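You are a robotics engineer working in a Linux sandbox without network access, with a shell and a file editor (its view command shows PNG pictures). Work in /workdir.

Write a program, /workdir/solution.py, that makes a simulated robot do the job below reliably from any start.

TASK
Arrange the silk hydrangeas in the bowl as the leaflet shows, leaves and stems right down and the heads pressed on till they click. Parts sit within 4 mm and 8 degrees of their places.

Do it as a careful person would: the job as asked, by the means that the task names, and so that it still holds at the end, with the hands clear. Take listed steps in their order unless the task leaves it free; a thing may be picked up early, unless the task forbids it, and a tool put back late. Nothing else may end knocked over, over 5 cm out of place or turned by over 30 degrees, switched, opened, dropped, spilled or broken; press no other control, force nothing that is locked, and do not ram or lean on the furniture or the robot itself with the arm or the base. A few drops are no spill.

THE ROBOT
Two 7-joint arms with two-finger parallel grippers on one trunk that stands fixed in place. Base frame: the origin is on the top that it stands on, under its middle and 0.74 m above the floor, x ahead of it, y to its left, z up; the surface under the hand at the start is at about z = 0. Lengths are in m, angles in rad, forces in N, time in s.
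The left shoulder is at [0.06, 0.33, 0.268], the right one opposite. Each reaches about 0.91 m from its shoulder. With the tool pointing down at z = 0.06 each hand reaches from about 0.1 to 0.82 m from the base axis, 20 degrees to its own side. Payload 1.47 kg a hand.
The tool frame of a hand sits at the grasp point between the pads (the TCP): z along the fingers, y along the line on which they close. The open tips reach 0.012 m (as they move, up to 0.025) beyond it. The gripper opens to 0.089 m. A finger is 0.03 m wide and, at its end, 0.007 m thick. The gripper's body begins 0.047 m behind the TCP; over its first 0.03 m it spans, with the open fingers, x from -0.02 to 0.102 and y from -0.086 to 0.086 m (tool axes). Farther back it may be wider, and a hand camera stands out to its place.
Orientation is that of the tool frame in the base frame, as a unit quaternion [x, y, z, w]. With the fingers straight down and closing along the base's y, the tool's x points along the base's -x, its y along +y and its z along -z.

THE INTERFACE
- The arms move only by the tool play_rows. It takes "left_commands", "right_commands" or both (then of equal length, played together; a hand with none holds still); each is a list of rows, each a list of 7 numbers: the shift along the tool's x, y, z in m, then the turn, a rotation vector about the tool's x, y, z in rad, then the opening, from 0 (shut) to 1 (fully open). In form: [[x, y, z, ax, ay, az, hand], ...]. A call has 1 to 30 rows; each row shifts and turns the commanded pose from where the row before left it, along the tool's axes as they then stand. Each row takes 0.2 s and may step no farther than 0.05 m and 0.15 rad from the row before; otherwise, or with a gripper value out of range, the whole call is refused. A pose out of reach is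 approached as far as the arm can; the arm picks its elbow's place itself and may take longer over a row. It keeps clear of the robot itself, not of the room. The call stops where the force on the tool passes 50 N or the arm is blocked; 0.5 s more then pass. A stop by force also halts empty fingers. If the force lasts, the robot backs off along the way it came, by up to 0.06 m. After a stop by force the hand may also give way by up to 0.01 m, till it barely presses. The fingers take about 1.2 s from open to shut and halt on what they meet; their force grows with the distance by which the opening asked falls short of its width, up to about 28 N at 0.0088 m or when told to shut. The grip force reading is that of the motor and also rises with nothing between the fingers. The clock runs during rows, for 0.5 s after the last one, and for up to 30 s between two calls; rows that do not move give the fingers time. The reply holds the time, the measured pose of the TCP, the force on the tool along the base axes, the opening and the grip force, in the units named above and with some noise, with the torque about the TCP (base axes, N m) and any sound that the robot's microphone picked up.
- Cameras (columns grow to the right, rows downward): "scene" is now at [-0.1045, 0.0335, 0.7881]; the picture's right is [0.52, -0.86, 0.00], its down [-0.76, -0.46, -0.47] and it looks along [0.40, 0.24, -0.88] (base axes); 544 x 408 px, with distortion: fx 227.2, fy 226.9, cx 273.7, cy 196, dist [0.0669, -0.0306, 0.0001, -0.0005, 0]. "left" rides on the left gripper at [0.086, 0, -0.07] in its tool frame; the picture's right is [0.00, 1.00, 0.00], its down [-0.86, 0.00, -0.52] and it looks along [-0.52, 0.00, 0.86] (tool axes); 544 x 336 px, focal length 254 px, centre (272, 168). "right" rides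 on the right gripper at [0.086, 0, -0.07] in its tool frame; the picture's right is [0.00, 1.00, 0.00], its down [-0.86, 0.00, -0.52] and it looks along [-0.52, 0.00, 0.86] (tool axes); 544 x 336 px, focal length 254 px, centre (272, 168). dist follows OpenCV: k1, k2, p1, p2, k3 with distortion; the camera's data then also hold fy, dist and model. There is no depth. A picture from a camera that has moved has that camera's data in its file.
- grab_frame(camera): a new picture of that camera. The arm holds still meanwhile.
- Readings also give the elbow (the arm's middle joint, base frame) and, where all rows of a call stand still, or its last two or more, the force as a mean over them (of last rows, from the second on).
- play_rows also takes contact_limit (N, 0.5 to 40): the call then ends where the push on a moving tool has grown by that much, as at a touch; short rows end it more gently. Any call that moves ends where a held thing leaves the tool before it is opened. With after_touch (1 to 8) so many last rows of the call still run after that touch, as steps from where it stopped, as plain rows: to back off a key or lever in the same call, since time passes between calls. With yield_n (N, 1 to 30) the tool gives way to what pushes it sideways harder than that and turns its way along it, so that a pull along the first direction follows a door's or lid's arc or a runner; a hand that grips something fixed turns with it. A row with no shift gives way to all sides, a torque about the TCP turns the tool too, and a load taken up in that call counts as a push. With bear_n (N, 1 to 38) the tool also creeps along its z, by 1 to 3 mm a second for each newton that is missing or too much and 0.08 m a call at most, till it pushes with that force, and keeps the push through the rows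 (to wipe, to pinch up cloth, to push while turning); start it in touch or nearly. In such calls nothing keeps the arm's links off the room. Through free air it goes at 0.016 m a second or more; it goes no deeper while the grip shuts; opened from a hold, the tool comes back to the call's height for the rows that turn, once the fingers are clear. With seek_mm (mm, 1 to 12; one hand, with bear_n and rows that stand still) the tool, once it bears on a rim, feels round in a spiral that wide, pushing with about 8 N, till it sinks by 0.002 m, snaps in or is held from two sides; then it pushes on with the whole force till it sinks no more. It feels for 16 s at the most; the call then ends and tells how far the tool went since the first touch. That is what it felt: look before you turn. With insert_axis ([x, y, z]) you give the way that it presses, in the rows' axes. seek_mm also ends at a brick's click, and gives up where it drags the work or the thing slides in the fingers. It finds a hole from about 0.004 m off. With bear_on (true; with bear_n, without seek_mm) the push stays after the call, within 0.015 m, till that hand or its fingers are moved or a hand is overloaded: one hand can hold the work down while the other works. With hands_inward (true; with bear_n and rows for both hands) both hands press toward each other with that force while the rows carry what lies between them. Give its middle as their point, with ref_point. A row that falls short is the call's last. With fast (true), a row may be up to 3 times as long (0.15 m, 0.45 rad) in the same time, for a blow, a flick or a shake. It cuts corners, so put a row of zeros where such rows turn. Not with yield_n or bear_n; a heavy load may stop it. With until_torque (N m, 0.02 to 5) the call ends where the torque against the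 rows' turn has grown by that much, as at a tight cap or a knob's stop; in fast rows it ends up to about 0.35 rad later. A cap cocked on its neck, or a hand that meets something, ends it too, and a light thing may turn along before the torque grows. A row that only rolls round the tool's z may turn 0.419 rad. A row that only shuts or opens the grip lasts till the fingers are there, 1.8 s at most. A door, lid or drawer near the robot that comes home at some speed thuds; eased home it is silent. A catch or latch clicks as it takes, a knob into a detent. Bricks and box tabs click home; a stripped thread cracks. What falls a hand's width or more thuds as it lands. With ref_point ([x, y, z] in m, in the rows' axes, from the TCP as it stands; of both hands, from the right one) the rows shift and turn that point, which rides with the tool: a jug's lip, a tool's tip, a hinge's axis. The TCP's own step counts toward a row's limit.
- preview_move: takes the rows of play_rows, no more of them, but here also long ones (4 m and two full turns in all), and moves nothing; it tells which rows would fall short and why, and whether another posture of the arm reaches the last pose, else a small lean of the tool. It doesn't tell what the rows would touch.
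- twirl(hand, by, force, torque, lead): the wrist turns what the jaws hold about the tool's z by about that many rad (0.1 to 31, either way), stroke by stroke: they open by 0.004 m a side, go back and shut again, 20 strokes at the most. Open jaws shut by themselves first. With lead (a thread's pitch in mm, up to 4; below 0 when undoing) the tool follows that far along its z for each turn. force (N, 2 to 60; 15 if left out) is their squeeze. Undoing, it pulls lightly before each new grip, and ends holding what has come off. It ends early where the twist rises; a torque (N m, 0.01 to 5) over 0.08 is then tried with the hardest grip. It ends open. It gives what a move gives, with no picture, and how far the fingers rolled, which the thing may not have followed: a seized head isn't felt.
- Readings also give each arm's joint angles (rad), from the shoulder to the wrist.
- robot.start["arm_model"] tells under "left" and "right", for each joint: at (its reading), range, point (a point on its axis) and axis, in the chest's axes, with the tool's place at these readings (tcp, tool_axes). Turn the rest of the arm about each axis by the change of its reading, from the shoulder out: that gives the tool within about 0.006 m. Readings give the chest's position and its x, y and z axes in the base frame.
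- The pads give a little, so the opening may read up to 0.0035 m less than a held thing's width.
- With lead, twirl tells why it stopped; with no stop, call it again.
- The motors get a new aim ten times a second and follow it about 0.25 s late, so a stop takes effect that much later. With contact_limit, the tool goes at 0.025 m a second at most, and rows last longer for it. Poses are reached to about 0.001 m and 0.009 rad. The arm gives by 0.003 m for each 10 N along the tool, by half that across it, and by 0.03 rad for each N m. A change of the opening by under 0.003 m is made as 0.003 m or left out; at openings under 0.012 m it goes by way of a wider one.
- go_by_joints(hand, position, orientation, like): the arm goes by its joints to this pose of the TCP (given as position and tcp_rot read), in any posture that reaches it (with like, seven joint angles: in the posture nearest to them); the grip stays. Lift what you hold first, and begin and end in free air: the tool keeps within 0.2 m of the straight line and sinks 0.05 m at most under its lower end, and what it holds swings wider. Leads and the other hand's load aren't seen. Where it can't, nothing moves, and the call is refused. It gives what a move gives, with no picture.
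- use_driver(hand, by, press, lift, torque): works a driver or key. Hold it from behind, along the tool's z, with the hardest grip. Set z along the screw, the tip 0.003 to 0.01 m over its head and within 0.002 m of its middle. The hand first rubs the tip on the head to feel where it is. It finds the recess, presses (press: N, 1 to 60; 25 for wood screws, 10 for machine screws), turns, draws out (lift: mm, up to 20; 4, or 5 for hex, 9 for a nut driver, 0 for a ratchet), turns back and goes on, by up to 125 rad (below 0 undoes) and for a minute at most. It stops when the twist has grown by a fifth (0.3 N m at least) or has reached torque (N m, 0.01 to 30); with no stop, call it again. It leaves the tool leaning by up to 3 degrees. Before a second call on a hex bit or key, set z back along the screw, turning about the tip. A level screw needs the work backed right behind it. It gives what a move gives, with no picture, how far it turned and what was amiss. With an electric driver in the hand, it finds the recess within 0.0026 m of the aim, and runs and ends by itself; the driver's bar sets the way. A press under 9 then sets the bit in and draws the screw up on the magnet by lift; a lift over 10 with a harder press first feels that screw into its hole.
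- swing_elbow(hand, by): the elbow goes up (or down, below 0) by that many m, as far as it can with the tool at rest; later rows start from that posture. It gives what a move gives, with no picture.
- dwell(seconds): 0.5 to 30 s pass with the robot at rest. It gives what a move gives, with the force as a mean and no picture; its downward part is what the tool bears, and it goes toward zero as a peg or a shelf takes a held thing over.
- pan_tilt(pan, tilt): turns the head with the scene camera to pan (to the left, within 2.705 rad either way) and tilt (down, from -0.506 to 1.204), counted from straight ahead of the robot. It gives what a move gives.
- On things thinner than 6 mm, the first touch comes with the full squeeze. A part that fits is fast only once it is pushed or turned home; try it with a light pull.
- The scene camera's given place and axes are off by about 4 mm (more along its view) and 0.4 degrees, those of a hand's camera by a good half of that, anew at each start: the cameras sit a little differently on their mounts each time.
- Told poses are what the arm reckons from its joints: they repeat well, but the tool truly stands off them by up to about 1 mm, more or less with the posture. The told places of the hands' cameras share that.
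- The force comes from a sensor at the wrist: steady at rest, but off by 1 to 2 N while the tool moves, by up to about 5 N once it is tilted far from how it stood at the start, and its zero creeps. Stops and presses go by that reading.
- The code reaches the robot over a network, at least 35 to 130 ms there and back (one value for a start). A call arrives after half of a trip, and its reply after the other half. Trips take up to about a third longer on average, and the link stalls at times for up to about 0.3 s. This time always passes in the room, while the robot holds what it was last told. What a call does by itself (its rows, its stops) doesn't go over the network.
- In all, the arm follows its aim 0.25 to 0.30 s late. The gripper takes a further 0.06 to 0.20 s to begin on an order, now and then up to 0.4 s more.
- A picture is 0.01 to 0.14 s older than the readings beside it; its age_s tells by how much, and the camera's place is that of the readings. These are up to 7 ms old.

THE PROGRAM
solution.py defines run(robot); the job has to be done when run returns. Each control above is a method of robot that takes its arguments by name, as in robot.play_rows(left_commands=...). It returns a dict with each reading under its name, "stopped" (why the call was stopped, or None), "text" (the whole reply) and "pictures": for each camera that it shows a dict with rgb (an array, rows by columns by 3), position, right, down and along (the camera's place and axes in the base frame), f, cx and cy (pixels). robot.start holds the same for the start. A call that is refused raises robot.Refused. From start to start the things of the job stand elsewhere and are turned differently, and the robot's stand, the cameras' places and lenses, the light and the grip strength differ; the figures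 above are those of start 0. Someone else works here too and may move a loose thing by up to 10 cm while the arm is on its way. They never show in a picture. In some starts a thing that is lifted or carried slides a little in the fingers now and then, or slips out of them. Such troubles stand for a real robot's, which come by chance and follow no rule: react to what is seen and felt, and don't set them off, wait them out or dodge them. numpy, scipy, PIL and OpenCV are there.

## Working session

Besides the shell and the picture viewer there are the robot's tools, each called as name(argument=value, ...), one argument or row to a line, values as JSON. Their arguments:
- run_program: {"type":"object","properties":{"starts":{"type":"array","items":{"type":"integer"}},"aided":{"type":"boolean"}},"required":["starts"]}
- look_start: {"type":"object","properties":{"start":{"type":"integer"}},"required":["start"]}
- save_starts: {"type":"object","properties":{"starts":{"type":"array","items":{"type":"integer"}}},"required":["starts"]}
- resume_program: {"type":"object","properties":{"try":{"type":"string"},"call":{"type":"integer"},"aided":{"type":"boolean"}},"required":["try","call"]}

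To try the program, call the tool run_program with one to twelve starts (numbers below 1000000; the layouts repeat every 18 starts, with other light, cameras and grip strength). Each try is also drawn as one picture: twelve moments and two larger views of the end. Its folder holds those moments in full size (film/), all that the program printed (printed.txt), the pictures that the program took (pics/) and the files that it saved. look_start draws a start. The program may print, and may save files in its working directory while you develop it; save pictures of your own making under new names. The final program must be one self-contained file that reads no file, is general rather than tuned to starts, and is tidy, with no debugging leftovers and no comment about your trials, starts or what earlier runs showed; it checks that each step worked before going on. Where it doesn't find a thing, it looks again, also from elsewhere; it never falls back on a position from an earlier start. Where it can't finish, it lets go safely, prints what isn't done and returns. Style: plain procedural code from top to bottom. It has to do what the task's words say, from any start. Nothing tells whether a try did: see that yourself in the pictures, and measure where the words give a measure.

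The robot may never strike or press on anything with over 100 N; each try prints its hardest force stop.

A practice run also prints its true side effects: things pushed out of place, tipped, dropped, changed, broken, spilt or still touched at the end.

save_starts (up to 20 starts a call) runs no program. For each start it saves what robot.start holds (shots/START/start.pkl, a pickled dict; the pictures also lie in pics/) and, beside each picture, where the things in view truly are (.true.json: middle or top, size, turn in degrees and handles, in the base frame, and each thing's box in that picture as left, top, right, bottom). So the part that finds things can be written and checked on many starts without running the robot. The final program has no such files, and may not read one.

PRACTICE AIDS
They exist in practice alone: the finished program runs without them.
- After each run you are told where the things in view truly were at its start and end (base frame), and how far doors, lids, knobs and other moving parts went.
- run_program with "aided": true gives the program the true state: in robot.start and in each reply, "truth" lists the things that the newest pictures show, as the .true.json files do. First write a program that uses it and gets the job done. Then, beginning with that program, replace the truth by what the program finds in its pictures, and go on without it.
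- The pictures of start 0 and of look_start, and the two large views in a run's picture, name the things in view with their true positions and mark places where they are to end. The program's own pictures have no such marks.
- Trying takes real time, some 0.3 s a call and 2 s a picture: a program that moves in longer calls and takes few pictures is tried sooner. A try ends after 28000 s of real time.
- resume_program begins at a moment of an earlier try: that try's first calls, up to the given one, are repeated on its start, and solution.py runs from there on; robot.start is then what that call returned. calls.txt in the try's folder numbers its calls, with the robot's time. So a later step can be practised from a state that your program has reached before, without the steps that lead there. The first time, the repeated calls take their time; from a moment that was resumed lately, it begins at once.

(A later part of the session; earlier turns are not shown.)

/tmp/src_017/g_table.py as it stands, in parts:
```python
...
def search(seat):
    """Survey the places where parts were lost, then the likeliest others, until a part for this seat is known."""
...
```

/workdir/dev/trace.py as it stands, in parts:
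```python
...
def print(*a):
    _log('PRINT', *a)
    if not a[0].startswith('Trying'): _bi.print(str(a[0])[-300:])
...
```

run_program(
  starts=[73,74,75,86,88,91,92,93,104,106,77,79],
  aided=true,
)

```text
start 73: the program ran to its end; ended at 490 s after 320 calls; force stops 0; side effects: none; picture: runs/018_start73/film.png
truly, at the start (base frame, m): hydrangea leaf middle [0.373, 0.032, 0.038], turned 180.0 degrees; hydrangea leaf middle [0.373, -0.032, 0.038], turned 180.0 degrees; hydrangea leaf middle [0.373, -0.096, 0.038], turned 180.0 degrees; hydrangea leaf middle [0.261, 0.032, 0.038], turned 180.0 degrees; hydrangea leaf middle [0.261, -0.032, 0.038], turned 180.0 degrees; hydrangea leaf middle [0.261, -0.096, 0.038], turned 180.0 degrees; long stem middle [0.402, 0.098, 0.07], turned -90.0 degrees; short stem middle [0.222, 0.098, 0.052], turned -90.0 degrees; short stem middle [0.312, 0.098, 0.052], turned -90.0 degrees; short stem middle [0.342, 0.098, 0.052], turned -90.0 degrees; short stem middle [0.372, 0.098, 0.052], turned -90.0 degrees; pink hydrangea head middle [0.322, 0.583, 0.049], turned -90.0 degrees; white hydrangea head middle [0.242, 0.663, 0.049], turned -90.0 degrees; blue hydrangea head middle [0.402, 0.583, 0.049], turned -90.0 degrees; white hydrangea head middle [0.322, 0.663, 0.049], turned -90.0 degrees; blue hydrangea head middle [0.242, 0.503, 0.049], turned -90.0 degrees
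truly, at the end (base frame, m): hydrangea leaf middle [0.399, 0.346, 0.074], turned 30.0 degrees; hydrangea leaf middle [0.297, 0.406, 0.074], turned 90.0 degrees; hydrangea leaf middle [0.297, 0.17, 0.074], turned -90.0 degrees; hydrangea leaf middle [0.195, 0.346, 0.074], turned 150.0 degrees; hydrangea leaf middle [0.195, 0.229, 0.074], turned -150.0 degrees; hydrangea leaf middle [0.362, 0.18, 0.036], turned -19.0 degrees; long stem middle [0.402, 0.098, 0.07], turned -90.0 degrees; short stem middle [0.222, 0.098, 0.052], turned -90.0 degrees; short stem middle [0.252, 0.098, 0.052], turned -90.0 degrees; short stem middle [0.282, 0.098, 0.052], turned -90.0 degrees; short stem middle [0.29, 0.144, 0.019], turned -105.0 degrees; short stem middle [0.342, 0.098, 0.052], turned -90.0 degrees; short stem middle [0.372, 0.098, 0.052], turned -90.0 degrees; pink hydrangea head middle [0.322, 0.583, 0.049], turned -90.0 degrees; white hydrangea head middle [0.242, 0.663, 0.049], turned -90.0 degrees; blue hydrangea head middle [0.402, 0.583, 0.049], turned -90.0 degrees
Giving up: there were too many failed attempts.
Not in place: leaf, long stem, short stem, short stem, short stem, short stem, short stem, short stem, white head, white head, white head, blue head, blue head, blue head, pink head.

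start 74: the program ran to its end; ended at 401 s after 274 calls; force stops 0; side effects: none; picture: runs/018_start74/film.png
truly, at the start (base frame, m): hydrangea leaf middle [0.373, 0.032, 0.038], turned -180.0 degrees; hydrangea leaf middle [0.373, -0.032, 0.038], turned -180.0 degrees; hydrangea leaf middle [0.373, -0.096, 0.038], turned -180.0 degrees; hydrangea leaf middle [0.261, 0.032, 0.038], turned -180.0 degrees; hydrangea leaf middle [0.261, -0.032, 0.038], turned -180.0 degrees; hydrangea leaf middle [0.261, -0.096, 0.038], turned -180.0 degrees; long stem middle [0.402, 0.098, 0.07], turned -90.0 degrees; short stem middle [0.282, 0.098, 0.052], turned -90.0 degrees; short stem middle [0.312, 0.098, 0.052], turned -90.0 degrees; short stem middle [0.342, 0.098, 0.052], turned -90.0 degrees; short stem middle [0.372, 0.098, 0.052], turned -90.0 degrees; pink hydrangea head middle [0.322, 0.583, 0.049], turned -90.0 degrees; white hydrangea head middle [0.242, 0.663, 0.049], turned -90.0 degrees; blue hydrangea head middle [0.402, 0.583, 0.049], turned -90.0 degrees; white hydrangea head middle [0.322, 0.663, 0.049], turned -90.0 degrees; blue hydrangea head middle [0.242, 0.503, 0.049], turned -90.0 degrees
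truly, at the end (base frame, m): hydrangea leaf middle [0.188, 0.229, 0.074], turned -152.0 degrees; hydrangea leaf middle [0.378, -0.008, 0.037], turned -11.0 degrees; hydrangea leaf middle [0.373, -0.096, 0.038], turned -180.0 degrees; hydrangea leaf middle [0.223, 0.201, 0.036], turned 157.0 degrees; hydrangea leaf middle [0.261, -0.096, 0.038], turned -180.0 degrees; long stem middle [0.402, 0.098, 0.07], turned -90.0 degrees; short stem middle [0.222, 0.098, 0.052], turned -90.0 degrees; short stem middle [0.252, 0.098, 0.052], turned -90.0 degrees; short stem middle [0.282, 0.098, 0.052], turned -90.0 degrees; short stem middle [0.312, 0.098, 0.052], turned -90.0 degrees; short stem middle [0.342, 0.098, 0.052], turned -90.0 degrees; short stem middle [0.372, 0.098, 0.052], turned -90.0 degrees; white hydrangea head middle [0.242, 0.663, 0.049], turned -90.0 degrees; blue hydrangea head middle [0.402, 0.583, 0.049], turned -90.0 degrees; purple face cloth middle [0.606, -0.021, 0.027], its own corners [[0.63, 0.092, 0.003], [0.665, -0.027, 0.005], [0.569, -0.134, 0.003], [0.666, 0.002, 0.039]], 22% lying open; flower work board middle [0.357, 0.288, 0.019], turned -90.0 degrees
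Giving up: there were too many failed attempts.
Not in place: leaf, leaf, leaf, leaf, leaf, long stem, short stem, short stem, short stem, short stem, short stem, short stem, white head, white head, white head, blue head, blue head, blue head, pink head.

start 75: the program ran to its end; ended at 817 s after 538 calls; force stops 0; side effects: none; picture: runs/018_start75/film.png
truly, at the start (base frame, m): hydrangea leaf middle [0.373, 0.032, 0.038], turned -180.0 degrees; hydrangea leaf middle [0.373, -0.032, 0.038], turned -180.0 degrees; hydrangea leaf middle [0.373, -0.096, 0.038], turned -180.0 degrees; hydrangea leaf middle [0.261, 0.032, 0.038], turned -180.0 degrees; hydrangea leaf middle [0.261, -0.032, 0.038], turned -180.0 degrees; hydrangea leaf middle [0.261, -0.096, 0.038], turned -180.0 degrees; long stem middle [0.402, 0.098, 0.07], turned -90.0 degrees; short stem middle [0.222, 0.098, 0.052], turned -90.0 degrees; short stem middle [0.252, 0.098, 0.052], turned -90.0 degrees; short stem middle [0.282, 0.098, 0.052], turned -90.0 degrees; short stem middle [0.312, 0.098, 0.052], turned -90.0 degrees; short stem middle [0.342, 0.098, 0.052], turned -90.0 degrees; short stem middle [0.372, 0.098, 0.052], turned -90.0 degrees; pink hydrangea head middle [0.322, 0.583, 0.049], turned -90.0 degrees; white hydrangea head middle [0.242, 0.663, 0.049], turned -90.0 degrees; blue hydrangea head middle [0.402, 0.583, 0.049], turned -90.0 degrees
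truly, at the end (base frame, m): hydrangea leaf middle [0.399, 0.23, 0.074], turned -30.0 degrees; hydrangea leaf middle [0.297, 0.406, 0.074], turned 90.0 degrees; hydrangea leaf middle [0.297, 0.171, 0.074], turned -90.0 degrees; hydrangea leaf middle [0.195, 0.229, 0.074], turned -150.0 degrees; hydrangea leaf middle [0.195, 0.347, 0.074], turned 150.0 degrees; hydrangea leaf middle [0.399, 0.347, 0.074], turned 30.0 degrees; long stem middle [0.297, 0.288, 0.099], turned -90.0 degrees; short stem middle [0.357, 0.288, 0.081], turned 151.0 degrees; short stem middle [0.267, 0.34, 0.081], turned -135.0 degrees; short stem middle [0.282, 0.098, 0.052], turned -90.0 degrees; short stem middle [0.312, 0.099, 0.052], turned -106.0 degrees; short stem middle [0.315, 0.059, 0.019], turned 94.0 degrees; short stem middle [0.327, 0.34, 0.081], turned -154.0 degrees; pink hydrangea head middle [0.322, 0.583, 0.049], turned -90.0 degrees; white hydrangea head middle [0.242, 0.663, 0.049], turned -90.0 degrees; blue hydrangea head middle [0.402, 0.583, 0.049], turned -90.0 degrees
Giving up: there were too many failed attempts.
Not in place: short stem, short stem, short stem, short stem, white head, white head, white head, blue head, blue head, blue head, pink head.

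start 86: the program ran to its end; ended at 961 s after 636 calls; force stops 0; side effects: none; picture: runs/018_start86/film.png
truly, at the start (base frame, m): hydrangea leaf middle [0.373, 0.032, 0.038], turned -180.0 degrees; hydrangea leaf middle [0.373, -0.032, 0.038], turned -180.0 degrees; hydrangea leaf middle [0.373, -0.096, 0.038], turned -180.0 degrees; hydrangea leaf middle [0.261, 0.032, 0.038], turned -180.0 degrees; hydrangea leaf middle [0.261, -0.032, 0.038], turned -180.0 degrees; hydrangea leaf middle [0.261, -0.096, 0.038], turned -180.0 degrees; long stem middle [0.402, 0.098, 0.07], turned -90.0 degrees; short stem middle [0.222, 0.098, 0.052], turned -90.0 degrees; short stem middle [0.252, 0.098, 0.052], turned -90.0 degrees; short stem middle [0.282, 0.098, 0.052], turned -90.0 degrees; short stem middle [0.312, 0.098, 0.052], turned -90.0 degrees; short stem middle [0.342, 0.098, 0.052], turned -90.0 degrees; short stem middle [0.372, 0.098, 0.052], turned -90.0 degrees; pink hydrangea head middle [0.322, 0.583, 0.049], turned -90.0 degrees; blue hydrangea head middle [0.402, 0.583, 0.049], turned -90.0 degrees; white hydrangea head middle [0.322, 0.663, 0.049], turned -90.0 degrees
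truly, at the end (base frame, m): hydrangea leaf middle [0.196, 0.227, 0.074], turned -149.0 degrees; hydrangea leaf middle [0.293, 0.406, 0.074], turned 91.0 degrees; hydrangea leaf middle [0.396, 0.35, 0.074], turned 31.0 degrees; hydrangea leaf middle [0.193, 0.345, 0.074], turned 151.0 degrees; hydrangea leaf middle [0.399, 0.233, 0.074], turned -29.0 degrees; hydrangea leaf middle [0.299, 0.171, 0.074], turned -89.0 degrees; long stem middle [0.295, 0.289, 0.099], turned -89.0 degrees; short stem middle [0.324, 0.342, 0.081], turned -149.0 degrees; short stem middle [0.264, 0.341, 0.081], turned -104.0 degrees; short stem middle [0.282, 0.098, 0.052], turned -90.0 degrees; short stem middle [0.313, 0.097, 0.052], turned -105.0 degrees; short stem middle [0.317, 0.146, 0.019], turned -103.0 degrees; short stem middle [0.355, 0.29, 0.081], turned -148.0 degrees; pink hydrangea head middle [0.322, 0.583, 0.049], turned -90.0 degrees; white hydrangea head middle [0.242, 0.663, 0.049], turned -90.0 degrees; blue hydrangea head middle [0.402, 0.583, 0.049], turned -90.0 degrees
Giving up: there were too many failed attempts.
Not in place: short stem, short stem, short stem, short stem, white head, white head, white head, blue head, blue head, blue head, pink head.

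start 88: the program ran to its end; ended at 995 s after 669 calls; force stops 0; side effects: none; picture: runs/018_start88/film.png
truly, at the start (base frame, m): hydrangea leaf middle [0.373, 0.032, 0.038], turned -180.0 degrees; hydrangea leaf middle [0.373, -0.032, 0.038], turned -180.0 degrees; hydrangea leaf middle [0.373, -0.096, 0.038], turned -180.0 degrees; hydrangea leaf middle [0.261, 0.032, 0.038], turned -180.0 degrees; hydrangea leaf middle [0.261, -0.032, 0.038], turned -180.0 degrees; hydrangea leaf middle [0.261, -0.096, 0.038], turned -180.0 degrees; long stem middle [0.402, 0.098, 0.07], turned -90.0 degrees; short stem middle [0.372, 0.098, 0.052], turned -90.0 degrees; pink hydrangea head middle [0.322, 0.583, 0.049], turned -90.0 degrees; blue hydrangea head middle [0.402, 0.583, 0.049], turned -90.0 degrees; white hydrangea head middle [0.322, 0.663, 0.049], turned -90.0 degrees; white hydrangea head middle [0.322, 0.503, 0.049], turned -90.0 degrees; purple face cloth middle [0.606, -0.021, 0.027], its own corners [[0.63, 0.092, 0.003], [0.665, -0.027, 0.005], [0.569, -0.134, 0.003], [0.666, 0.002, 0.039]], 22% lying open; leaflet middle [0.627, 0.322, 0.133], turned -91.0 degrees; flower work board middle [0.357, 0.288, 0.019], turned -90.0 degrees; flower bowl middle [0.297, 0.288, 0.046], turned -90.0 degrees
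truly, at the end (base frame, m): hydrangea leaf middle [0.399, 0.347, 0.074], turned 30.0 degrees; hydrangea leaf middle [0.298, 0.406, 0.074], turned 90.0 degrees; hydrangea leaf middle [0.297, 0.171, 0.074], turned -90.0 degrees; hydrangea leaf middle [0.195, 0.347, 0.074], turned 150.0 degrees; hydrangea leaf middle [0.195, 0.23, 0.074], turned -150.0 degrees; hydrangea leaf middle [0.399, 0.229, 0.074], turned -30.0 degrees; long stem middle [0.297, 0.289, 0.099], turned -89.0 degrees; short stem middle [0.357, 0.288, 0.081], turned -31.0 degrees; short stem middle [0.267, 0.236, 0.081], turned -120.0 degrees; short stem middle [0.327, 0.236, 0.081], turned 164.0 degrees; short stem middle [0.237, 0.289, 0.081], turned -30.0 degrees; pink hydrangea head middle [0.298, 0.289, 0.165], turned -90.0 degrees; white hydrangea head middle [0.327, 0.236, 0.129], turned 101.0 degrees; blue hydrangea head middle [0.267, 0.341, 0.129], turned -60.0 degrees; white hydrangea head middle [0.237, 0.289, 0.129], turned -90.0 degrees; blue hydrangea head middle [0.267, 0.236, 0.129], turned -121.0 degrees
The arrangement is complete.

start 91: the program ran to its end; ended at 868 s after 595 calls; force stops 2, the hardest at 50 N; side effects: pressed on wall front with the arm or base; picture: runs/018_start91/film.png
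truly, at the start (base frame, m): hydrangea leaf middle [0.373, 0.032, 0.038], turned 180.0 degrees; hydrangea leaf middle [0.373, -0.032, 0.038], turned 180.0 degrees; hydrangea leaf middle [0.373, -0.096, 0.038], turned 180.0 degrees; hydrangea leaf middle [0.261, 0.032, 0.038], turned 180.0 degrees; hydrangea leaf middle [0.261, -0.032, 0.038], turned 180.0 degrees; hydrangea leaf middle [0.261, -0.096, 0.038], turned 180.0 degrees; long stem middle [0.402, 0.098, 0.07], turned -90.0 degrees; short stem middle [0.222, 0.098, 0.052], turned -90.0 degrees; short stem middle [0.252, 0.098, 0.052], turned -90.0 degrees; short stem middle [0.282, 0.098, 0.052], turned -90.0 degrees; short stem middle [0.312, 0.098, 0.052], turned -90.0 degrees; short stem middle [0.342, 0.098, 0.052], turned -90.0 degrees; short stem middle [0.372, 0.098, 0.052], turned -90.0 degrees; pink hydrangea head middle [0.322, 0.583, 0.049], turned -90.0 degrees; white hydrangea head middle [0.242, 0.663, 0.049], turned -90.0 degrees; blue hydrangea head middle [0.402, 0.583, 0.049], turned -90.0 degrees
truly, at the end (base frame, m): hydrangea leaf middle [0.399, 0.229, 0.074], turned -30.0 degrees; hydrangea leaf middle [0.399, 0.346, 0.074], turned 30.0 degrees; hydrangea leaf middle [0.297, 0.17, 0.074], turned -90.0 degrees; hydrangea leaf middle [0.196, 0.229, 0.074], turned -150.0 degrees; hydrangea leaf middle [0.195, 0.347, 0.074], turned 150.0 degrees; hydrangea leaf middle [0.297, 0.406, 0.074], turned 90.0 degrees; long stem middle [0.297, 0.288, 0.099], turned -90.0 degrees; short stem middle [0.357, 0.288, 0.081], turned -30.0 degrees; short stem middle [0.267, 0.34, 0.081], turned -91.0 degrees; short stem middle [0.327, 0.236, 0.081], turned -119.0 degrees; short stem middle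 [0.267, 0.236, 0.081], turned -62.0 degrees; short stem middle [0.237, 0.288, 0.081], turned 31.0 degrees; white hydrangea head middle [0.327, 0.34, 0.129], turned -90.0 degrees; blue hydrangea head middle [0.355, 0.289, 0.129], turned 180.0 degrees; white hydrangea head middle [0.237, 0.288, 0.129], turned -90.0 degrees; blue hydrangea head middle [0.267, 0.34, 0.129], turned -60.0 degrees
Giving up: there were too many failed attempts.
Not in place: blue head, pink head.

start 92: the program ran to its end; ended at 590 s after 415 calls; force stops 0; side effects: none; picture: runs/018_start92/film.png
truly, at the start (base frame, m): hydrangea leaf middle [0.373, 0.032, 0.038], turned 180.0 degrees; hydrangea leaf middle [0.373, -0.032, 0.038], turned 180.0 degrees; hydrangea leaf middle [0.373, -0.096, 0.038], turned 180.0 degrees; hydrangea leaf middle [0.261, 0.032, 0.038], turned 180.0 degrees; hydrangea leaf middle [0.261, -0.032, 0.038], turned 180.0 degrees; hydrangea leaf middle [0.261, -0.096, 0.038], turned 180.0 degrees; long stem middle [0.402, 0.098, 0.07], turned -90.0 degrees; short stem middle [0.372, 0.098, 0.052], turned -90.0 degrees; pink hydrangea head middle [0.322, 0.583, 0.049], turned -90.0 degrees; blue hydrangea head middle [0.402, 0.583, 0.049], turned -90.0 degrees; white hydrangea head middle [0.322, 0.663, 0.049], turned -90.0 degrees; white hydrangea head middle [0.322, 0.503, 0.049], turned -90.0 degrees; blue hydrangea head middle [0.242, 0.583, 0.049], turned -90.0 degrees; purple face cloth middle [0.606, -0.021, 0.027], its own corners [[0.63, 0.092, 0.003], [0.665, -0.027, 0.005], [0.569, -0.134, 0.003], [0.666, 0.001, 0.039]], 22% lying open; leaflet middle [0.63, 0.348, 0.133], turned -90.0 degrees; flower bowl middle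 [0.297, 0.288, 0.046], turned -90.0 degrees
truly, at the end (base frame, m): hydrangea leaf middle [0.399, 0.347, 0.074], turned 30.0 degrees; hydrangea leaf middle [0.345, 0.399, 0.036], turned 153.0 degrees; hydrangea leaf middle [0.297, 0.17, 0.074], turned -90.0 degrees; hydrangea leaf middle [0.195, 0.347, 0.074], turned 150.0 degrees; hydrangea leaf middle [0.195, 0.229, 0.074], turned -150.0 degrees; hydrangea leaf middle [0.298, 0.406, 0.074], turned 90.0 degrees; long stem middle [0.402, 0.098, 0.07], turned -90.0 degrees; short stem middle [0.222, 0.098, 0.052], turned -90.0 degrees; short stem middle [0.252, 0.098, 0.052], turned -90.0 degrees; short stem middle [0.282, 0.098, 0.052], turned -90.0 degrees; short stem middle [0.312, 0.098, 0.052], turned -90.0 degrees; short stem middle [0.342, 0.098, 0.052], turned -90.0 degrees; short stem middle [0.372, 0.098, 0.052], turned -90.0 degrees; pink hydrangea head middle [0.322, 0.583, 0.049], turned -90.0 degrees; white hydrangea head middle [0.242, 0.663, 0.049], turned -90.0 degrees; blue hydrangea head middle [0.402, 0.583, 0.049], turned -90.0 degrees
Giving up: there were too many failed attempts.
Not in place: leaf, long stem, short stem, short stem, short stem, short stem, short stem, short stem, white head, white head, white head, blue head, blue head, blue head, pink head.

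start 93: the program ran to its end; ended at 524 s after 336 calls; force stops 0; side effects: none; picture: runs/018_start93/film.png
truly, at the start (base frame, m): hydrangea leaf middle [0.373, 0.032, 0.038], turned -180.0 degrees; hydrangea leaf middle [0.373, -0.032, 0.038], turned -180.0 degrees; hydrangea leaf middle [0.373, -0.096, 0.038], turned -180.0 degrees; hydrangea leaf middle [0.261, 0.032, 0.038], turned -180.0 degrees; hydrangea leaf middle [0.261, -0.032, 0.038], turned -180.0 degrees; hydrangea leaf middle [0.261, -0.096, 0.038], turned -180.0 degrees; long stem middle [0.402, 0.098, 0.07], turned -90.0 degrees; short stem middle [0.222, 0.098, 0.052], turned -90.0 degrees; short stem middle [0.252, 0.098, 0.052], turned -90.0 degrees; short stem middle [0.282, 0.098, 0.052], turned -90.0 degrees; short stem middle [0.312, 0.098, 0.052], turned -90.0 degrees; short stem middle [0.342, 0.098, 0.052], turned -90.0 degrees; short stem middle [0.372, 0.098, 0.052], turned -90.0 degrees; pink hydrangea head middle [0.322, 0.583, 0.049], turned -90.0 degrees; white hydrangea head middle [0.242, 0.663, 0.049], turned -90.0 degrees; blue hydrangea head middle [0.402, 0.583, 0.049], turned -90.0 degrees
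truly, at the end (base frame, m): hydrangea leaf middle [0.397, 0.35, 0.083], turned 31.0 degrees; hydrangea leaf middle [0.296, 0.408, 0.074], turned 91.0 degrees; hydrangea leaf middle [0.197, 0.23, 0.074], turned -149.0 degrees; hydrangea leaf middle [0.3, 0.173, 0.074], turned -89.0 degrees; long stem middle [0.402, 0.098, 0.07], turned -90.0 degrees; short stem middle [0.222, 0.098, 0.052], turned -90.0 degrees; short stem middle [0.252, 0.098, 0.052], turned -90.0 degrees; short stem middle [0.282, 0.098, 0.052], turned -90.0 degrees; short stem middle [0.312, 0.098, 0.052], turned -90.0 degrees; short stem middle [0.342, 0.098, 0.052], turned -90.0 degrees; short stem middle [0.372, 0.098, 0.052], turned -90.0 degrees; pink hydrangea head middle [0.322, 0.583, 0.049], turned -90.0 degrees; blue hydrangea head middle [0.402, 0.583, 0.049], turned -90.0 degrees; white hydrangea head middle [0.322, 0.663, 0.049], turned -90.0 degrees; white hydrangea head middle [0.322, 0.503, 0.049], turned -90.0 degrees; blue sleep shorts middle [0.307, -0.344, 0.032], its own corners (two of the hem, then the upper outer ends) [[0.355, -0.384, 0.001], [0.336, -0.274, 0.001], [0.358, -0.257, 0.026], [0.399, -0.387, 0.005]], the middle of its top edge [0.315, -0.259, 0.045], 19% lying open
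Giving up: no loose leaf was found.
Not in place: leaf, long stem, short stem, short stem, short stem, short stem, short stem, short stem, white head, white head, white head, blue head, blue head, blue head, pink head.

start 104: the program ran to its end; ended at 522 s after 387 calls; force stops 0; side effects: none; picture: runs/018_start104/film.png
truly, at the start (base frame, m): hydrangea leaf middle [0.373, 0.032, 0.038], turned 180.0 degrees; hydrangea leaf middle [0.373, -0.032, 0.038], turned 180.0 degrees; hydrangea leaf middle [0.373, -0.096, 0.038], turned 180.0 degrees; hydrangea leaf middle [0.261, 0.032, 0.038], turned 180.0 degrees; hydrangea leaf middle [0.261, -0.032, 0.038], turned 180.0 degrees; hydrangea leaf middle [0.261, -0.096, 0.038], turned 180.0 degrees; long stem middle [0.402, 0.098, 0.07], turned -90.0 degrees; short stem middle [0.312, 0.098, 0.052], turned -90.0 degrees; short stem middle [0.342, 0.098, 0.052], turned -90.0 degrees; short stem middle [0.372, 0.098, 0.052], turned -90.0 degrees; pink hydrangea head middle [0.322, 0.583, 0.049], turned -90.0 degrees; blue hydrangea head middle [0.402, 0.583, 0.049], turned -90.0 degrees; white hydrangea head middle [0.322, 0.663, 0.049], turned -90.0 degrees; blue hydrangea head middle [0.242, 0.503, 0.049], turned -90.0 degrees; white hydrangea head middle [0.322, 0.503, 0.049], turned -90.0 degrees; blue hydrangea head middle [0.242, 0.583, 0.049], turned -90.0 degrees
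truly, at the end (base frame, m): hydrangea leaf middle [0.172, 0.25, 0.022], turned 82.0 degrees; hydrangea leaf middle [0.297, 0.406, 0.074], turned 90.0 degrees; hydrangea leaf middle [0.399, 0.347, 0.074], turned 30.0 degrees; hydrangea leaf middle [0.195, 0.23, 0.074], turned -150.0 degrees; hydrangea leaf middle [0.297, 0.17, 0.074], turned -90.0 degrees; long stem middle [0.402, 0.098, 0.07], turned -90.0 degrees; pink hydrangea head middle [0.322, 0.583, 0.049], turned -90.0 degrees; white hydrangea head middle [0.242, 0.663, 0.049], turned -90.0 degrees; blue hydrangea head middle [0.402, 0.583, 0.049], turned -90.0 degrees; white hydrangea head middle [0.322, 0.663, 0.049], turned -90.0 degrees; blue hydrangea head middle [0.242, 0.583, 0.049], turned -90.0 degrees; blue sleep shorts middle [0.307, -0.344, 0.032], its own corners (two of the hem, then the upper outer ends) [[0.355, -0.384, 0.001], [0.335, -0.274, 0.001], [0.358, -0.257, 0.026], [0.398, -0.387, 0.005]], the middle of its top edge [0.315, -0.259, 0.045], 19% lying open; folded cream shorts middle [0.576, -0.34, 0.024], turned -89.0 degrees; shipping label middle [0.24, -0.585, 0.075], turned -90.0 degrees; leaflet middle [0.632, 0.371, 0.133], turned -90.0 degrees; folded pink shorts middle [0.568, -0.343, 0.008], turned -91.0 degrees
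Giving up: no loose leaf was found.
Not in place: leaf, long stem, short stem, short stem, short stem, short stem, short stem, short stem, white head, white head, white head, blue head, blue head, blue head, pink head.

start 106: the program ran to its end; ended at 852 s after 606 calls; force stops 0; side effects: none; picture: runs/018_start106/film.png
truly, at the start (base frame, m): hydrangea leaf middle [0.373, 0.032, 0.038], turned 180.0 degrees; hydrangea leaf middle [0.373, -0.032, 0.038], turned 180.0 degrees; hydrangea leaf middle [0.373, -0.096, 0.038], turned 180.0 degrees; hydrangea leaf middle [0.261, 0.032, 0.038], turned 180.0 degrees; hydrangea leaf middle [0.261, -0.032, 0.038], turned 180.0 degrees; hydrangea leaf middle [0.261, -0.096, 0.038], turned 180.0 degrees; long stem middle [0.402, 0.098, 0.07], turned -90.0 degrees; short stem middle [0.222, 0.098, 0.052], turned -90.0 degrees; short stem middle [0.252, 0.098, 0.052], turned -90.0 degrees; short stem middle [0.282, 0.098, 0.052], turned -90.0 degrees; short stem middle [0.312, 0.098, 0.052], turned -90.0 degrees; short stem middle [0.342, 0.098, 0.052], turned -90.0 degrees; short stem middle [0.372, 0.098, 0.052], turned -90.0 degrees; pink hydrangea head middle [0.322, 0.583, 0.049], turned -90.0 degrees; blue hydrangea head middle [0.402, 0.583, 0.049], turned -90.0 degrees; white hydrangea head middle [0.322, 0.663, 0.049], turned -90.0 degrees
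truly, at the end (base frame, m): hydrangea leaf middle [0.195, 0.229, 0.074], turned -150.0 degrees; hydrangea leaf middle [0.298, 0.406, 0.074], turned 90.0 degrees; hydrangea leaf middle [0.399, 0.347, 0.074], turned 30.0 degrees; hydrangea leaf middle [0.195, 0.346, 0.074], turned 150.0 degrees; hydrangea leaf middle [0.399, 0.229, 0.074], turned -30.0 degrees; hydrangea leaf middle [0.297, 0.17, 0.074], turned -90.0 degrees; long stem middle [0.297, 0.288, 0.099], turned -90.0 degrees; short stem middle [0.237, 0.288, 0.081], turned -66.0 degrees; short stem middle [0.327, 0.34, 0.081], turned -90.0 degrees; short stem middle [0.267, 0.236, 0.081], turned -119.0 degrees; short stem middle [0.341, 0.144, 0.019], turned 108.0 degrees; short stem middle [0.357, 0.288, 0.081], turned -150.0 degrees; short stem middle [0.267, 0.34, 0.081], turned -105.0 degrees; pink hydrangea head middle [0.322, 0.583, 0.049], turned -90.0 degrees; white hydrangea head middle [0.242, 0.663, 0.049], turned -90.0 degrees; blue hydrangea head middle [0.402, 0.583, 0.049], turned -90.0 degrees
Giving up: there were too many failed attempts.
Not in place: short stem, white head, white head, white head, blue head, blue head, blue head, pink head.

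start 77: the program ran to its end; ended at 632 s after 453 calls; force stops 0; side effects: none; picture: runs/018_start77/film.png
truly, at the start (base frame, m): hydrangea leaf middle [0.47, 0.058, 0.016], turned 169.0 degrees; hydrangea leaf middle [0.373, -0.032, 0.038], turned 180.0 degrees; hydrangea leaf middle [0.373, -0.096, 0.038], turned 180.0 degrees; hydrangea leaf middle [0.261, 0.032, 0.038], turned 180.0 degrees; hydrangea leaf middle [0.261, -0.032, 0.038], turned 180.0 degrees; hydrangea leaf middle [0.261, -0.096, 0.038], turned 180.0 degrees; long stem middle [0.402, 0.098, 0.07], turned -90.0 degrees; short stem middle [0.222, 0.098, 0.052], turned -90.0 degrees; short stem middle [0.252, 0.098, 0.052], turned -90.0 degrees; short stem middle [0.282, 0.098, 0.052], turned -90.0 degrees; short stem middle [0.312, 0.098, 0.052], turned -90.0 degrees; short stem middle [0.342, 0.098, 0.052], turned -90.0 degrees; short stem middle [0.372, 0.098, 0.052], turned -90.0 degrees; pink hydrangea head middle [0.322, 0.583, 0.049], turned -90.0 degrees; blue hydrangea head middle [0.402, 0.583, 0.049], turned -90.0 degrees; white hydrangea head middle [0.322, 0.663, 0.049], turned -90.0 degrees
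truly, at the end (base frame, m): hydrangea leaf middle [0.297, 0.406, 0.074], turned 90.0 degrees; hydrangea leaf middle [0.399, 0.347, 0.074], turned 30.0 degrees; hydrangea leaf middle [0.195, 0.229, 0.074], turned -150.0 degrees; hydrangea leaf middle [0.399, 0.229, 0.074], turned -30.0 degrees; hydrangea leaf middle [0.297, 0.17, 0.074], turned -90.0 degrees; long stem middle [0.297, 0.288, 0.099], turned -90.0 degrees; short stem middle [0.353, 0.303, 0.079], turned 129.0 degrees; short stem middle [0.357, 0.288, 0.081], turned -150.0 degrees; short stem middle [0.237, 0.288, 0.081], turned -163.0 degrees; short stem middle [0.367, 0.283, 0.079], turned -29.0 degrees; short stem middle [0.327, 0.34, 0.081], turned 30.0 degrees; pink hydrangea head middle [0.322, 0.583, 0.049], turned -90.0 degrees; blue hydrangea head middle [0.402, 0.583, 0.049], turned -90.0 degrees; white hydrangea head middle [0.322, 0.663, 0.049], turned -90.0 degrees; white hydrangea head middle [0.322, 0.503, 0.049], turned -90.0 degrees; blue sleep shorts middle [0.307, -0.344, 0.032], its own corners (two of the hem, then the upper outer ends) [[0.355, -0.384, 0.001], [0.335, -0.274, 0.001], [0.358, -0.257, 0.026], [0.398, -0.387, 0.005]], the middle of its top edge [0.315, -0.259, 0.045], 19% lying open
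Giving up: no loose short stem was found.
Not in place: short stem, short stem, white head, white head, white head, blue head, blue head, blue head, pink head.

start 79: the program ran to its end; ended at 757 s after 518 calls; force stops 0; side effects: none; picture: runs/018_start79/film.png
truly, at the start (base frame, m): hydrangea leaf middle [0.373, 0.032, 0.038], turned 180.0 degrees; hydrangea leaf middle [0.373, -0.032, 0.038], turned 180.0 degrees; hydrangea leaf middle [0.372, -0.179, 0.022], turned -31.0 degrees; hydrangea leaf middle [0.261, 0.032, 0.038], turned 180.0 degrees; hydrangea leaf middle [0.261, -0.032, 0.038], turned 180.0 degrees; hydrangea leaf middle [0.261, -0.096, 0.038], turned 180.0 degrees; long stem middle [0.402, 0.098, 0.07], turned -90.0 degrees; short stem middle [0.222, 0.098, 0.052], turned -90.0 degrees; short stem middle [0.252, 0.098, 0.052], turned -90.0 degrees; short stem middle [0.282, 0.098, 0.052], turned -90.0 degrees; short stem middle [0.312, 0.098, 0.052], turned -90.0 degrees; short stem middle [0.342, 0.098, 0.052], turned -90.0 degrees; short stem middle [0.372, 0.098, 0.052], turned -90.0 degrees; pink hydrangea head middle [0.322, 0.583, 0.049], turned -90.0 degrees; white hydrangea head middle [0.242, 0.663, 0.049], turned -90.0 degrees; blue hydrangea head middle [0.402, 0.583, 0.049], turned -90.0 degrees
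truly, at the end (base frame, m): hydrangea leaf middle [0.399, 0.347, 0.074], turned 30.0 degrees; hydrangea leaf middle [0.297, 0.406, 0.074], turned 90.0 degrees; hydrangea leaf middle [0.399, 0.229, 0.074], turned -30.0 degrees; hydrangea leaf middle [0.196, 0.229, 0.074], turned -150.0 degrees; hydrangea leaf middle [0.195, 0.347, 0.074], turned 150.0 degrees; hydrangea leaf middle [0.297, 0.17, 0.074], turned -90.0 degrees; long stem middle [0.297, 0.288, 0.099], turned -90.0 degrees; short stem middle [0.222, 0.098, 0.052], turned -90.0 degrees; short stem middle [0.357, 0.288, 0.081], turned -150.0 degrees; short stem middle [0.282, 0.098, 0.052], turned -90.0 degrees; short stem middle [0.312, 0.098, 0.052], turned -90.0 degrees; short stem middle [0.327, 0.34, 0.081], turned -89.0 degrees; short stem middle [0.372, 0.098, 0.052], turned -110.0 degrees; pink hydrangea head middle [0.322, 0.583, 0.049], turned -90.0 degrees; white hydrangea head middle [0.242, 0.663, 0.049], turned -90.0 degrees; blue hydrangea head middle [0.402, 0.583, 0.049], turned -90.0 degrees
Giving up: there were too many failed attempts.
Not in place: short stem, short stem, short stem, short stem, short stem, white head, white head, white head, blue head, blue head, blue head, pink head.
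```

```bash
cd /workdir; cat > dev/u17.py <<'EOF'
import sys,glob,re
for f in sorted(glob.glob(f'/workdir/runs/{sys.argv[1]}_*/out.txt')):
    if len(sys.argv)>2 and f.split('start')[1].split('/')[0] not in sys.argv[2:]: continue
    print('==',f.split('/')[3]); last=None; n=0; after=False
    for l in open(f):
        t,r=l[:7].strip(),l[7:].strip()
        if r.startswith('DROP'): print(' ',t,r); after=True; last=None
        elif r.startswith('found') and after and not re.search(r'\] [0-6] ERR',r): 
            if r[:22]!=last: print('    ',t,r[:100]); last=r[:22]
        elif r.startswith('PICK') and after and ("'left', 0" not in r and 'tilt 0' not in r and 'tilt 1\'' not in r) and 'None' not in r: print('    ',t,r[:100])
        elif r.startswith('PRINT') and 'slipped' not in r and 'Not in' not in r and 'shifted in the f' not in r:
            if 'no way' in r:
                n+=1
                if n>1: continue
            else: n=0
            print('    ',t,r[6:].replace('Trying again','T')[:90])
EOF
python3 dev/u17.py 018 | cut -c1-130 | head -230
```

```text
== 018_start104
  58.2 DROP leaf 0 1.0 [240.5 320.6 253.2]
     72.1 found leaf 0.75 [168.9 244.9   6.3] 174 ERR [-2.   0.9 -2.1] tilt 174.4/175
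     72.1 found white head 0.73 [320.9 503.8  47.8] 0
     72.1 PICK leaf ('left', 1, 0, [265.0, -31.0, 51.0], 'tilt 6')
     112.8 PICK leaf ('left', 1, 0, [265.0, 32.0, 51.0], 'tilt 6')
     242.6 T: there is no way to take the leaf.
     291.2 found blue head 0.76 [241.2 583.3  48.4] 0 no truth
     291.2 found white head 0.78 [320.5 663.1  48.1] 0 no truth
     303.6 found leaf 0.51 [169.7 245.7   7.7] 175 ERR [-1.4  1.6 -0.7] tilt 174.6/175
     353.2 found leaf 0.52 [169.8 245.3   8. ] 175 ERR [-1.3  1.2 -0.4] tilt 174.7/175
     401.4 found leaf 0.51 [169.4 245.4   7.5] 175 ERR [-1.7  1.4 -0.9] tilt 174.5/175
     521.6 Giving up: no loose leaf was found.
== 018_start106
  53.0 DROP leaf 0 0.2 [300.   38.4 250. ]
     71.1 found leaf 0.67 [212.3  58.   25.1] 45 ERR [ 0.3 -0.4 -2.8] tilt 44.7/44
     71.1 PICK leaf ('left', 1, 0, [265.0, 31.0, 50.0], 'tilt 6')
     107.3 PICK leaf ('left', 1, 0, [377.0, 32.0, 50.0], 'tilt 6')
     303.1 PICK leaf ('right', 5, -10, [212.0, 58.0, 25.0], 'tilt 46')
     308.3 T: the right hand cannot get there.
     308.3 PICK leaf ('right', 4, 10, [212.0, 58.0, 25.0], 'tilt 46')
     308.3 T: the right hand cannot get there.
     308.3 PICK leaf ('right', 5, -10, [212.0, 58.0, 25.0], 'tilt 46')
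     308.3 T: the right hand cannot get there.
     308.3 PICK leaf ('right', 4, 10, [212.0, 58.0, 25.0], 'tilt 46')
     308.3 T: the right hand cannot get there.
     319.1 PICK leaf ('left', 5, -10, [212.0, 58.0, 25.0], 'tilt 46')
     552.1 PICK short stem ('left', 6, 0, [222.0, 98.0, 56.0], 'tilt 2')
  595.1 DROP short stem 5 0.0 [310.9  96.7 258.8]
     613.8 found short stem 0.73 [351.  147.1  17.2] 86 ERR [ 1.1 -0.1 -2.5] tilt 85.6/88
     648.9 T: there is no way to take the short stem.
     673.6 found short stem 0.70 [350.7 147.1  16.8] 86 ERR [ 0.8 -0.2 -2.8] tilt 86.4/88
     683.5 found short stem 0.69 [350.7 147.5  16.1] 86 ERR [ 0.8  0.2 -3.5] tilt 86.1/88
     709.8 found short stem 0.71 [350.7 147.5  16.6] 87 ERR [ 0.9  0.1 -3. ] tilt 86.8/88
     719.7 found short stem 0.70 [350.7 147.6  16.9] 87 ERR [ 0.8  0.3 -2.7] tilt 86.7/88
     749.3 found short stem 0.71 [350.5 147.6  15.9] 87 ERR [ 0.7  0.2 -3.6] tilt 86.9/88
     774.4 found short stem 0.72 [350.7 147.2  16.4] 86 ERR [ 0.8 -0.1 -3.3] tilt 86.1/88
     804.7 found short stem 0.66 [350.7 147.5  16.3] 87 ERR [ 0.8  0.1 -3.3] tilt 86.5/88
     814.6 found short stem 0.73 [350.7 147.4  16.4] 86 ERR [ 0.8  0.1 -3.2] tilt 86.2/88
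     838.2 found short stem 0.67 [350.8 147.5  16.3] 87 ERR [ 1.   0.1 -3.2] tilt 87.0/88
     848.2 found short stem 0.72 [350.8 147.2  16.4] 86 ERR [ 0.9 -0.1 -3.1] tilt 86.5/88
     848.2 Giving up: there were too many failed attempts.
== 018_start73
  158.0 DROP leaf 3 0.7 [300.7 125.3 252.2]
     173.0 found leaf 0.76 [284.1 127.1  47.9] 36 ERR [ 0.1 -0.6 -0.9] tilt 36.1/36
     209.1 PICK leaf ('left', 1, 0, [377.0, 32.0, 51.0], 'tilt 7')
     240.6 PICK leaf ('left', 1, 0, [284.0, 127.0, 48.0], 'tilt 28')
     287.5 T: the leaf in the left hand could not be made out.
     302.7 found leaf 0.67 [357.3 182.   20.7] 179 ERR [ 0.1  0.4 -1.3] tilt 178.6/179
     302.7 found short stem 0.47 [300.  140.4  16.2] 93 ERR [ 0.9 -1.1 -2.3] tilt 92.9/88
     302.7 T: there is no way to take the leaf.
     321.9 found leaf 0.66 [357.4 182.1  20.8] 179 ERR [ 0.1  0.5 -1.1] tilt 179.1/179
     321.9 found short stem 0.66 [280.8 147.   15.9] 87 ERR [-0.1  0.2 -3.6] tilt 87.1/88
     332.9 found leaf 0.66 [357.5 182.1  20.7] 179 ERR [ 0.2  0.5 -1.2] tilt 179.0/179
     351.8 found leaf 0.66 [357.4 182.1  21.3] 179 ERR [ 0.1  0.4 -0.7] tilt 179.0/179
     372.7 found leaf 0.65 [357.5 182.1  21.1] 179 ERR [ 0.2  0.4 -0.9] tilt 178.8/179
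     393.7 found leaf 0.66 [357.3 182.   21.2] 179 ERR [ 0.1  0.5 -0.8] tilt 178.7/179
     412.9 found leaf 0.65 [357.2 182.1  20.7] 179 ERR [-0.1  0.5 -1.3] tilt 179.1/179
     423.4 found leaf 0.66 [357.6 181.9  21.4] 179 ERR [ 0.4  0.3 -0.6] tilt 178.7/179
     433.5 found leaf 0.65 [357.6 182.1  21. ] 179 ERR [ 0.3  0.4 -1. ] tilt 178.8/179
     444.6 found leaf 0.66 [357.4 182.   21.2] 179 ERR [ 0.2  0.4 -0.8] tilt 178.8/179
     455.0 found leaf 0.65 [357.5 182.1  21.4] 179 ERR [ 0.2  0.4 -0.7] tilt 178.7/179
     484.5 found leaf 0.65 [357.4 182.1  21.2] 179 ERR [ 0.1  0.5 -0.8] tilt 178.9/179
     484.5 Giving up: there were too many failed attempts.
== 018_start74
  86.3 DROP leaf 1 1.0 [242.3 255.7 252.9]
     100.8 found leaf 0.64 [227.7 199.3  20.3] 177 ERR [ 0.7  0.3 -1.8] tilt 177.3/177
     100.8 PICK leaf ('left', 1, 0, [377.0, 32.0, 51.0], 'tilt 6')
     175.8 PICK leaf ('left', 1, 0, [377.0, -32.0, 51.0], 'tilt 7')
     212.4 T: the bowl had moved.
     231.8 T: the left hand met something on its way.
     243.4 T: the left hand met something on its way.
     252.7 T: the left hand met something on its way.
     262.0 T: the left hand met something on its way.
     271.4 T: the left hand met something on its way.
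     298.4 T: the left hand met something on its way.
     308.7 T: the left hand met something on its way.
     318.0 T: the left hand met something on its way.
     327.4 T: the left hand met something on its way.
     336.6 T: the left hand met something on its way.
     363.1 T: the left hand met something on its way.
     383.5 Giving up: there were too many failed attempts.
== 018_start75
  94.5 DROP leaf 1 0.2 [388.9  77.  248.4]
     114.6 found leaf 0.81 [364.8  28.5  22.3] 174 ERR [ 0.6  0.2 -2.2] tilt 173.6/174
     114.6 PICK leaf ('left', 1, 0, [265.0, 32.0, 50.0], 'tilt 6')
     264.0 PICK leaf ('right', 25, 0, [365.0, 29.0, 22.0], 'tilt 6')
  458.7 DROP short stem 3 1.0 [265.8 340.6 265. ]
     473.9 found blue head 0.78 [241.6 503.9  47.2] 0 no truth
     473.9 found white head 0.74 [321.7 503.8  47.9] 0 no truth
     497.6 T: the left hand met something on its way.
     507.6 T: the left hand met something on its way.
     519.5 T: the left hand met something on its way.
     544.1 T: the left hand met something on its way.
     559.6 T: the left hand met something on its way.
     570.9 T: the left hand met something on its way.
     602.2 T: the short stem stopped 19 mm above its seat.
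     644.0 T: the short stem in the left hand could not be made out.
     668.9 found short stem 0.66 [306.4  57.1  18.4] 85 ERR [ 0.6  0.  -1.4] tilt 84.9/88
     700.9 T: the left hand met something on its way.
     712.7 T: the left hand met something on its way.
     724.2 T: the left hand met something on its way.
     736.4 T: the left hand met something on its way.
     758.6 T: the left hand met something on its way.
     782.6 T: the left hand met something on its way.
     795.3 T: the left hand met something on its way.
     795.3 Giving up: there were too many failed attempts.
== 018_start77
  151.3 DROP leaf 3 0.0 [305.3 -31.2 248.1]
     168.6 found leaf 0.91 [216.6 -34.   20.7] 179 ERR [ 0.2  0.2 -1.3] tilt 178.9/179
  358.2 DROP short stem 1 0.7 [352.5 231.6 262.9]
     372.6 found blue head 0.68 [241.1 503.7  46.6] 0 no truth
  420.1 DROP short stem 2 0.7 [294.5 267.1 263.4]
     434.2 found white head 0.72 [321.  503.9  47.9] 0 no truth
     434.2 PICK short stem ('left', 6, 0, [372.0, 99.0, 60.0], 'tilt 2')
     556.4 found blue head 0.82 [242.5 583.4  48.5] 0 no truth
     556.4 found white head 0.81 [321.6 664.1  48.1] 0 no truth
     631.6 Giving up: no loose short stem was found.
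== 018_start79
  215.6 DROP leaf 5 0.7 [ 351.6 -116.3  252.7]
     230.9 found leaf 0.85 [ 370.2 -105.6   19.9] 179 ERR [-0.8 -0.4 -2.1] tilt 179.0/179
  399.4 DROP short stem 2 1.0 [327.  339.9 263.8]
     415.6 found blue head 0.77 [241.5 503.5  45.8] 0 no truth
     415.6 found white head 0.78 [321.5 503.2  45.8] 0 no truth
     439.4 T: the left hand met something on its way.
     452.6 T: the left hand met something on its way.
     483.1 T: the short stem in the left hand could not be made out.
     537.5 T: the left hand met something on its way.
     548.6 T: the left hand met something on its way.
     560.0 T: the left hand met something on its way.
     569.8 T: the left hand met something on its way.
     579.6 T: the left hand met something on its way.
     606.7 T: the left hand met something on its way.
     618.4 T: the left hand met something on its way.
     629.7 T: the left hand met something on its way.
     641.4 T: the left hand met something on its way.
     736.3 T: the left hand met something on its way.
     736.3 Giving up: there were too many failed attempts.
== 018_start86
  149.1 DROP leaf 3 0.0 [305.7 -31.7 249.4]
     166.6 found leaf 0.90 [280.7 -21.8  32.5] 41 ERR [ 0.4 -0.7 -2.4] tilt 40.5/41
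     238.1 PICK leaf ('left', 1, 20, [281.0, -22.0, 32.0], 'tilt 18')
     254.1 T: the leaf was not gripped.
     268.6 PICK leaf ('left', 1, 20, [281.0, -22.0, 33.0], 'tilt 19')
     282.3 T: the leaf was not gripped.
     294.3 PICK leaf ('left', 1, 20, [281.0, -22.0, 33.0], 'tilt 19')
     307.6 T: the leaf was not gripped.
     319.8 found leaf 0.89 [280.7 -21.7  32.7] 41 ERR [ 0.5 -0.7 -2.1] tilt 40.8/41
     319.8 PICK leaf ('left', 5, -20, [281.0, -22.0, 33.0], 'tilt 36')
     340.2 T: the leaf was not gripped.
     363.1 found leaf 0.90 [279.3 -23.8  33. ] 49 ERR [ 0.3 -0.1 -1.6] tilt 48.6/49
     363.1 PICK leaf ('right', 5, -20, [279.0, -24.0, 33.0], 'tilt 30')
  552.1 DROP short stem 3 1.0 [267.  340.1 263.9]
     566.4 found blue head 0.80 [240.2 504.3  45.4] 0 no truth
     566.4 found white head 0.75 [321.  503.5  47. ] 0 no truth
     589.5 T: the left hand met something on its way.
     604.1 T: the left hand met something on its way.
     640.6 T: the short stem in the left hand could not be made out.
     664.7 found short stem 0.63 [307.5 147.8  16.5] 87 ERR [-0.3 -0.4 -2.9] tilt 87.1/88
     694.3 T: the left hand met something on its way.
     708.1 T: the left hand met something on its way.
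     722.5 T: the left hand met something on its way.
     734.9 T: the left hand met something on its way.
     768.4 T: the short stem in the left hand could not be made out.
     819.9 T: the left hand met something on its way.
     833.6 T: the left hand met something on its way.
     847.5 T: the left hand met something on its way.
     857.4 T: the left hand met something on its way.
     869.1 T: the left hand met something on its way.
     896.9 T: the left hand met something on its way.
     939.5 T: the short stem stopped 42 mm above its seat.
     939.5 Giving up: there were too many failed attempts.
== 018_start88
  162.9 DROP leaf 3 0.2 [304.8 -31.9 248.9]
     181.8 found leaf 0.90 [288.5 -16.6  35.1] 34 ERR [ 0.6  0.7 -0.8] tilt 34.3/35
     224.7 PICK leaf ('left', 1, 0, [377.0, 32.0, 51.0], 'tilt 7')
     258.4 PICK leaf ('left', 1, -10, [288.0, -17.0, 35.0], 'tilt 21')
     275.7 T: the leaf was not gripped.
     291.5 PICK leaf ('left', 1, -20, [289.0, -17.0, 35.0], 'tilt 12')
  391.1 DROP short stem 1 0.7 [316.  230.2 262.8]
  549.4 DROP short stem 5 0.2 [303.1 124.2 259.7]
     566.1 found short stem 0.76 [300.7  47.3  41.2] 90 ERR [-0.7 -0.2 -0.9] tilt 89.7/90
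     690.7 found blue head 0.81 [242.5 584.1  48.9] 0 no truth
     690.7 found blue head 0.76 [242.4 504.8  49.3] 0 no truth
     690.7 found white head 0.81 [321.4 504.2  48.9] 0 no truth
  704.3 DROP white head 0 0.2 [241.7 589.1 233.2]
     719.4 found white head 0.74 [161.3 506.3  25. ] 157 ERR [ 0.3  0.3 -0. ] tilt 156.9/155
     781.9 PICK white head ('left', 86, 0, [161.0, 506.0, 25.0], 'tilt 24')
     994.8 The arrangement is complete.
== 018_start91
  117.5 DROP leaf 2 0.0 [418.3 -31.8 248.7]
     134.6 found leaf 0.88 [396.1 -30.8  35.7] 16 ERR [-0.4  0.3 -2.1] tilt 16.2/16
     211.3 PICK leaf ('left', 1, 0, [396.0, -31.0, 36.0], 'tilt 6')
     244.7 PICK leaf ('left', 1, 0, [377.0, 32.0, 50.0], 'tilt 7')
  300.4 DROP long stem 0 0.0 [401.5  97.2 294.7]
  451.6 DROP short stem 4 0.0 [342.   97.4 258.4]
     588.4 found blue head 0.81 [243.2 583.1  47.1] 0 no truth
     588.4 found blue head 0.78 [242.9 503.9  47.7] 0 no truth
     588.4 found white head 0.88 [322.5 503.1  47.4] 0 no truth
     588.4 found white head 0.83 [322.6 663.4  47.4] 0 no truth
  683.5 DROP blue head 3 1.0 [357.7 286.9 242. ]
     698.7 found blue head 0.50 [430.8 266.   35.5] 179 no truth
     754.3 PICK blue head ('left', 30, 0, [431.0, 266.0, 36.0], 'tilt 46')
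     763.1 T: the left hand met something on its way.
     763.1 PICK blue head ('left', 30, 0, [431.0, 266.0, 36.0], 'tilt 46')
     766.7 T: the left hand met something on its way.
     766.7 PICK blue head ('left', 30, 0, [431.0, 266.0, 36.0], 'tilt 46')
     770.1 T: the left hand met something on its way.
     770.1 PICK blue head ('left', 30, 0, [431.0, 266.0, 36.0], 'tilt 46')
     773.2 T: the left hand met something on its way.
     783.1 PICK blue head ('left', 30, 0, [431.0, 266.0, 36.0], 'tilt 46')
     792.0 T: the left hand met something on its way.
     792.0 PICK blue head ('left', 30, 0, [431.0, 266.0, 36.0], 'tilt 46')
     796.0 T: the left hand met something on its way.
     796.0 PICK blue head ('left', 30, 0, [431.0, 266.0, 36.0], 'tilt 46')
     799.7 T: the left hand met something on its way.
     799.7 PICK blue head ('left', 30, 0, [431.0, 266.0, 36.0], 'tilt 46')
     803.9 T: the left hand met something on its way.
     803.9 PICK blue head ('left', 30, 0, [431.0, 266.0, 36.0], 'tilt 46')
     807.5 T: the left hand met something on its way.
     817.0 PICK blue head ('left', 30, 0, [431.0, 266.0, 36.0], 'tilt 46')
     825.8 T: the left hand met something on its way.
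     825.8 PICK blue head ('left', 30, 0, [431.0, 266.0, 36.0], 'tilt 46')
     830.2 T: the left hand met something on its way.
     830.2 PICK blue head ('left', 30, 0, [431.0, 266.0, 36.0], 'tilt 46')
     834.6 T: the left hand met something on its way.
     834.6 PICK blue head ('left', 30, 0, [431.0, 266.0, 36.0], 'tilt 46')
     839.0 T: the left hand met something on its way.
     839.0 PICK blue head ('left', 30, 0, [431.0, 266.0, 36.0], 'tilt 46')
     843.4 T: the left hand met something on its way.
```

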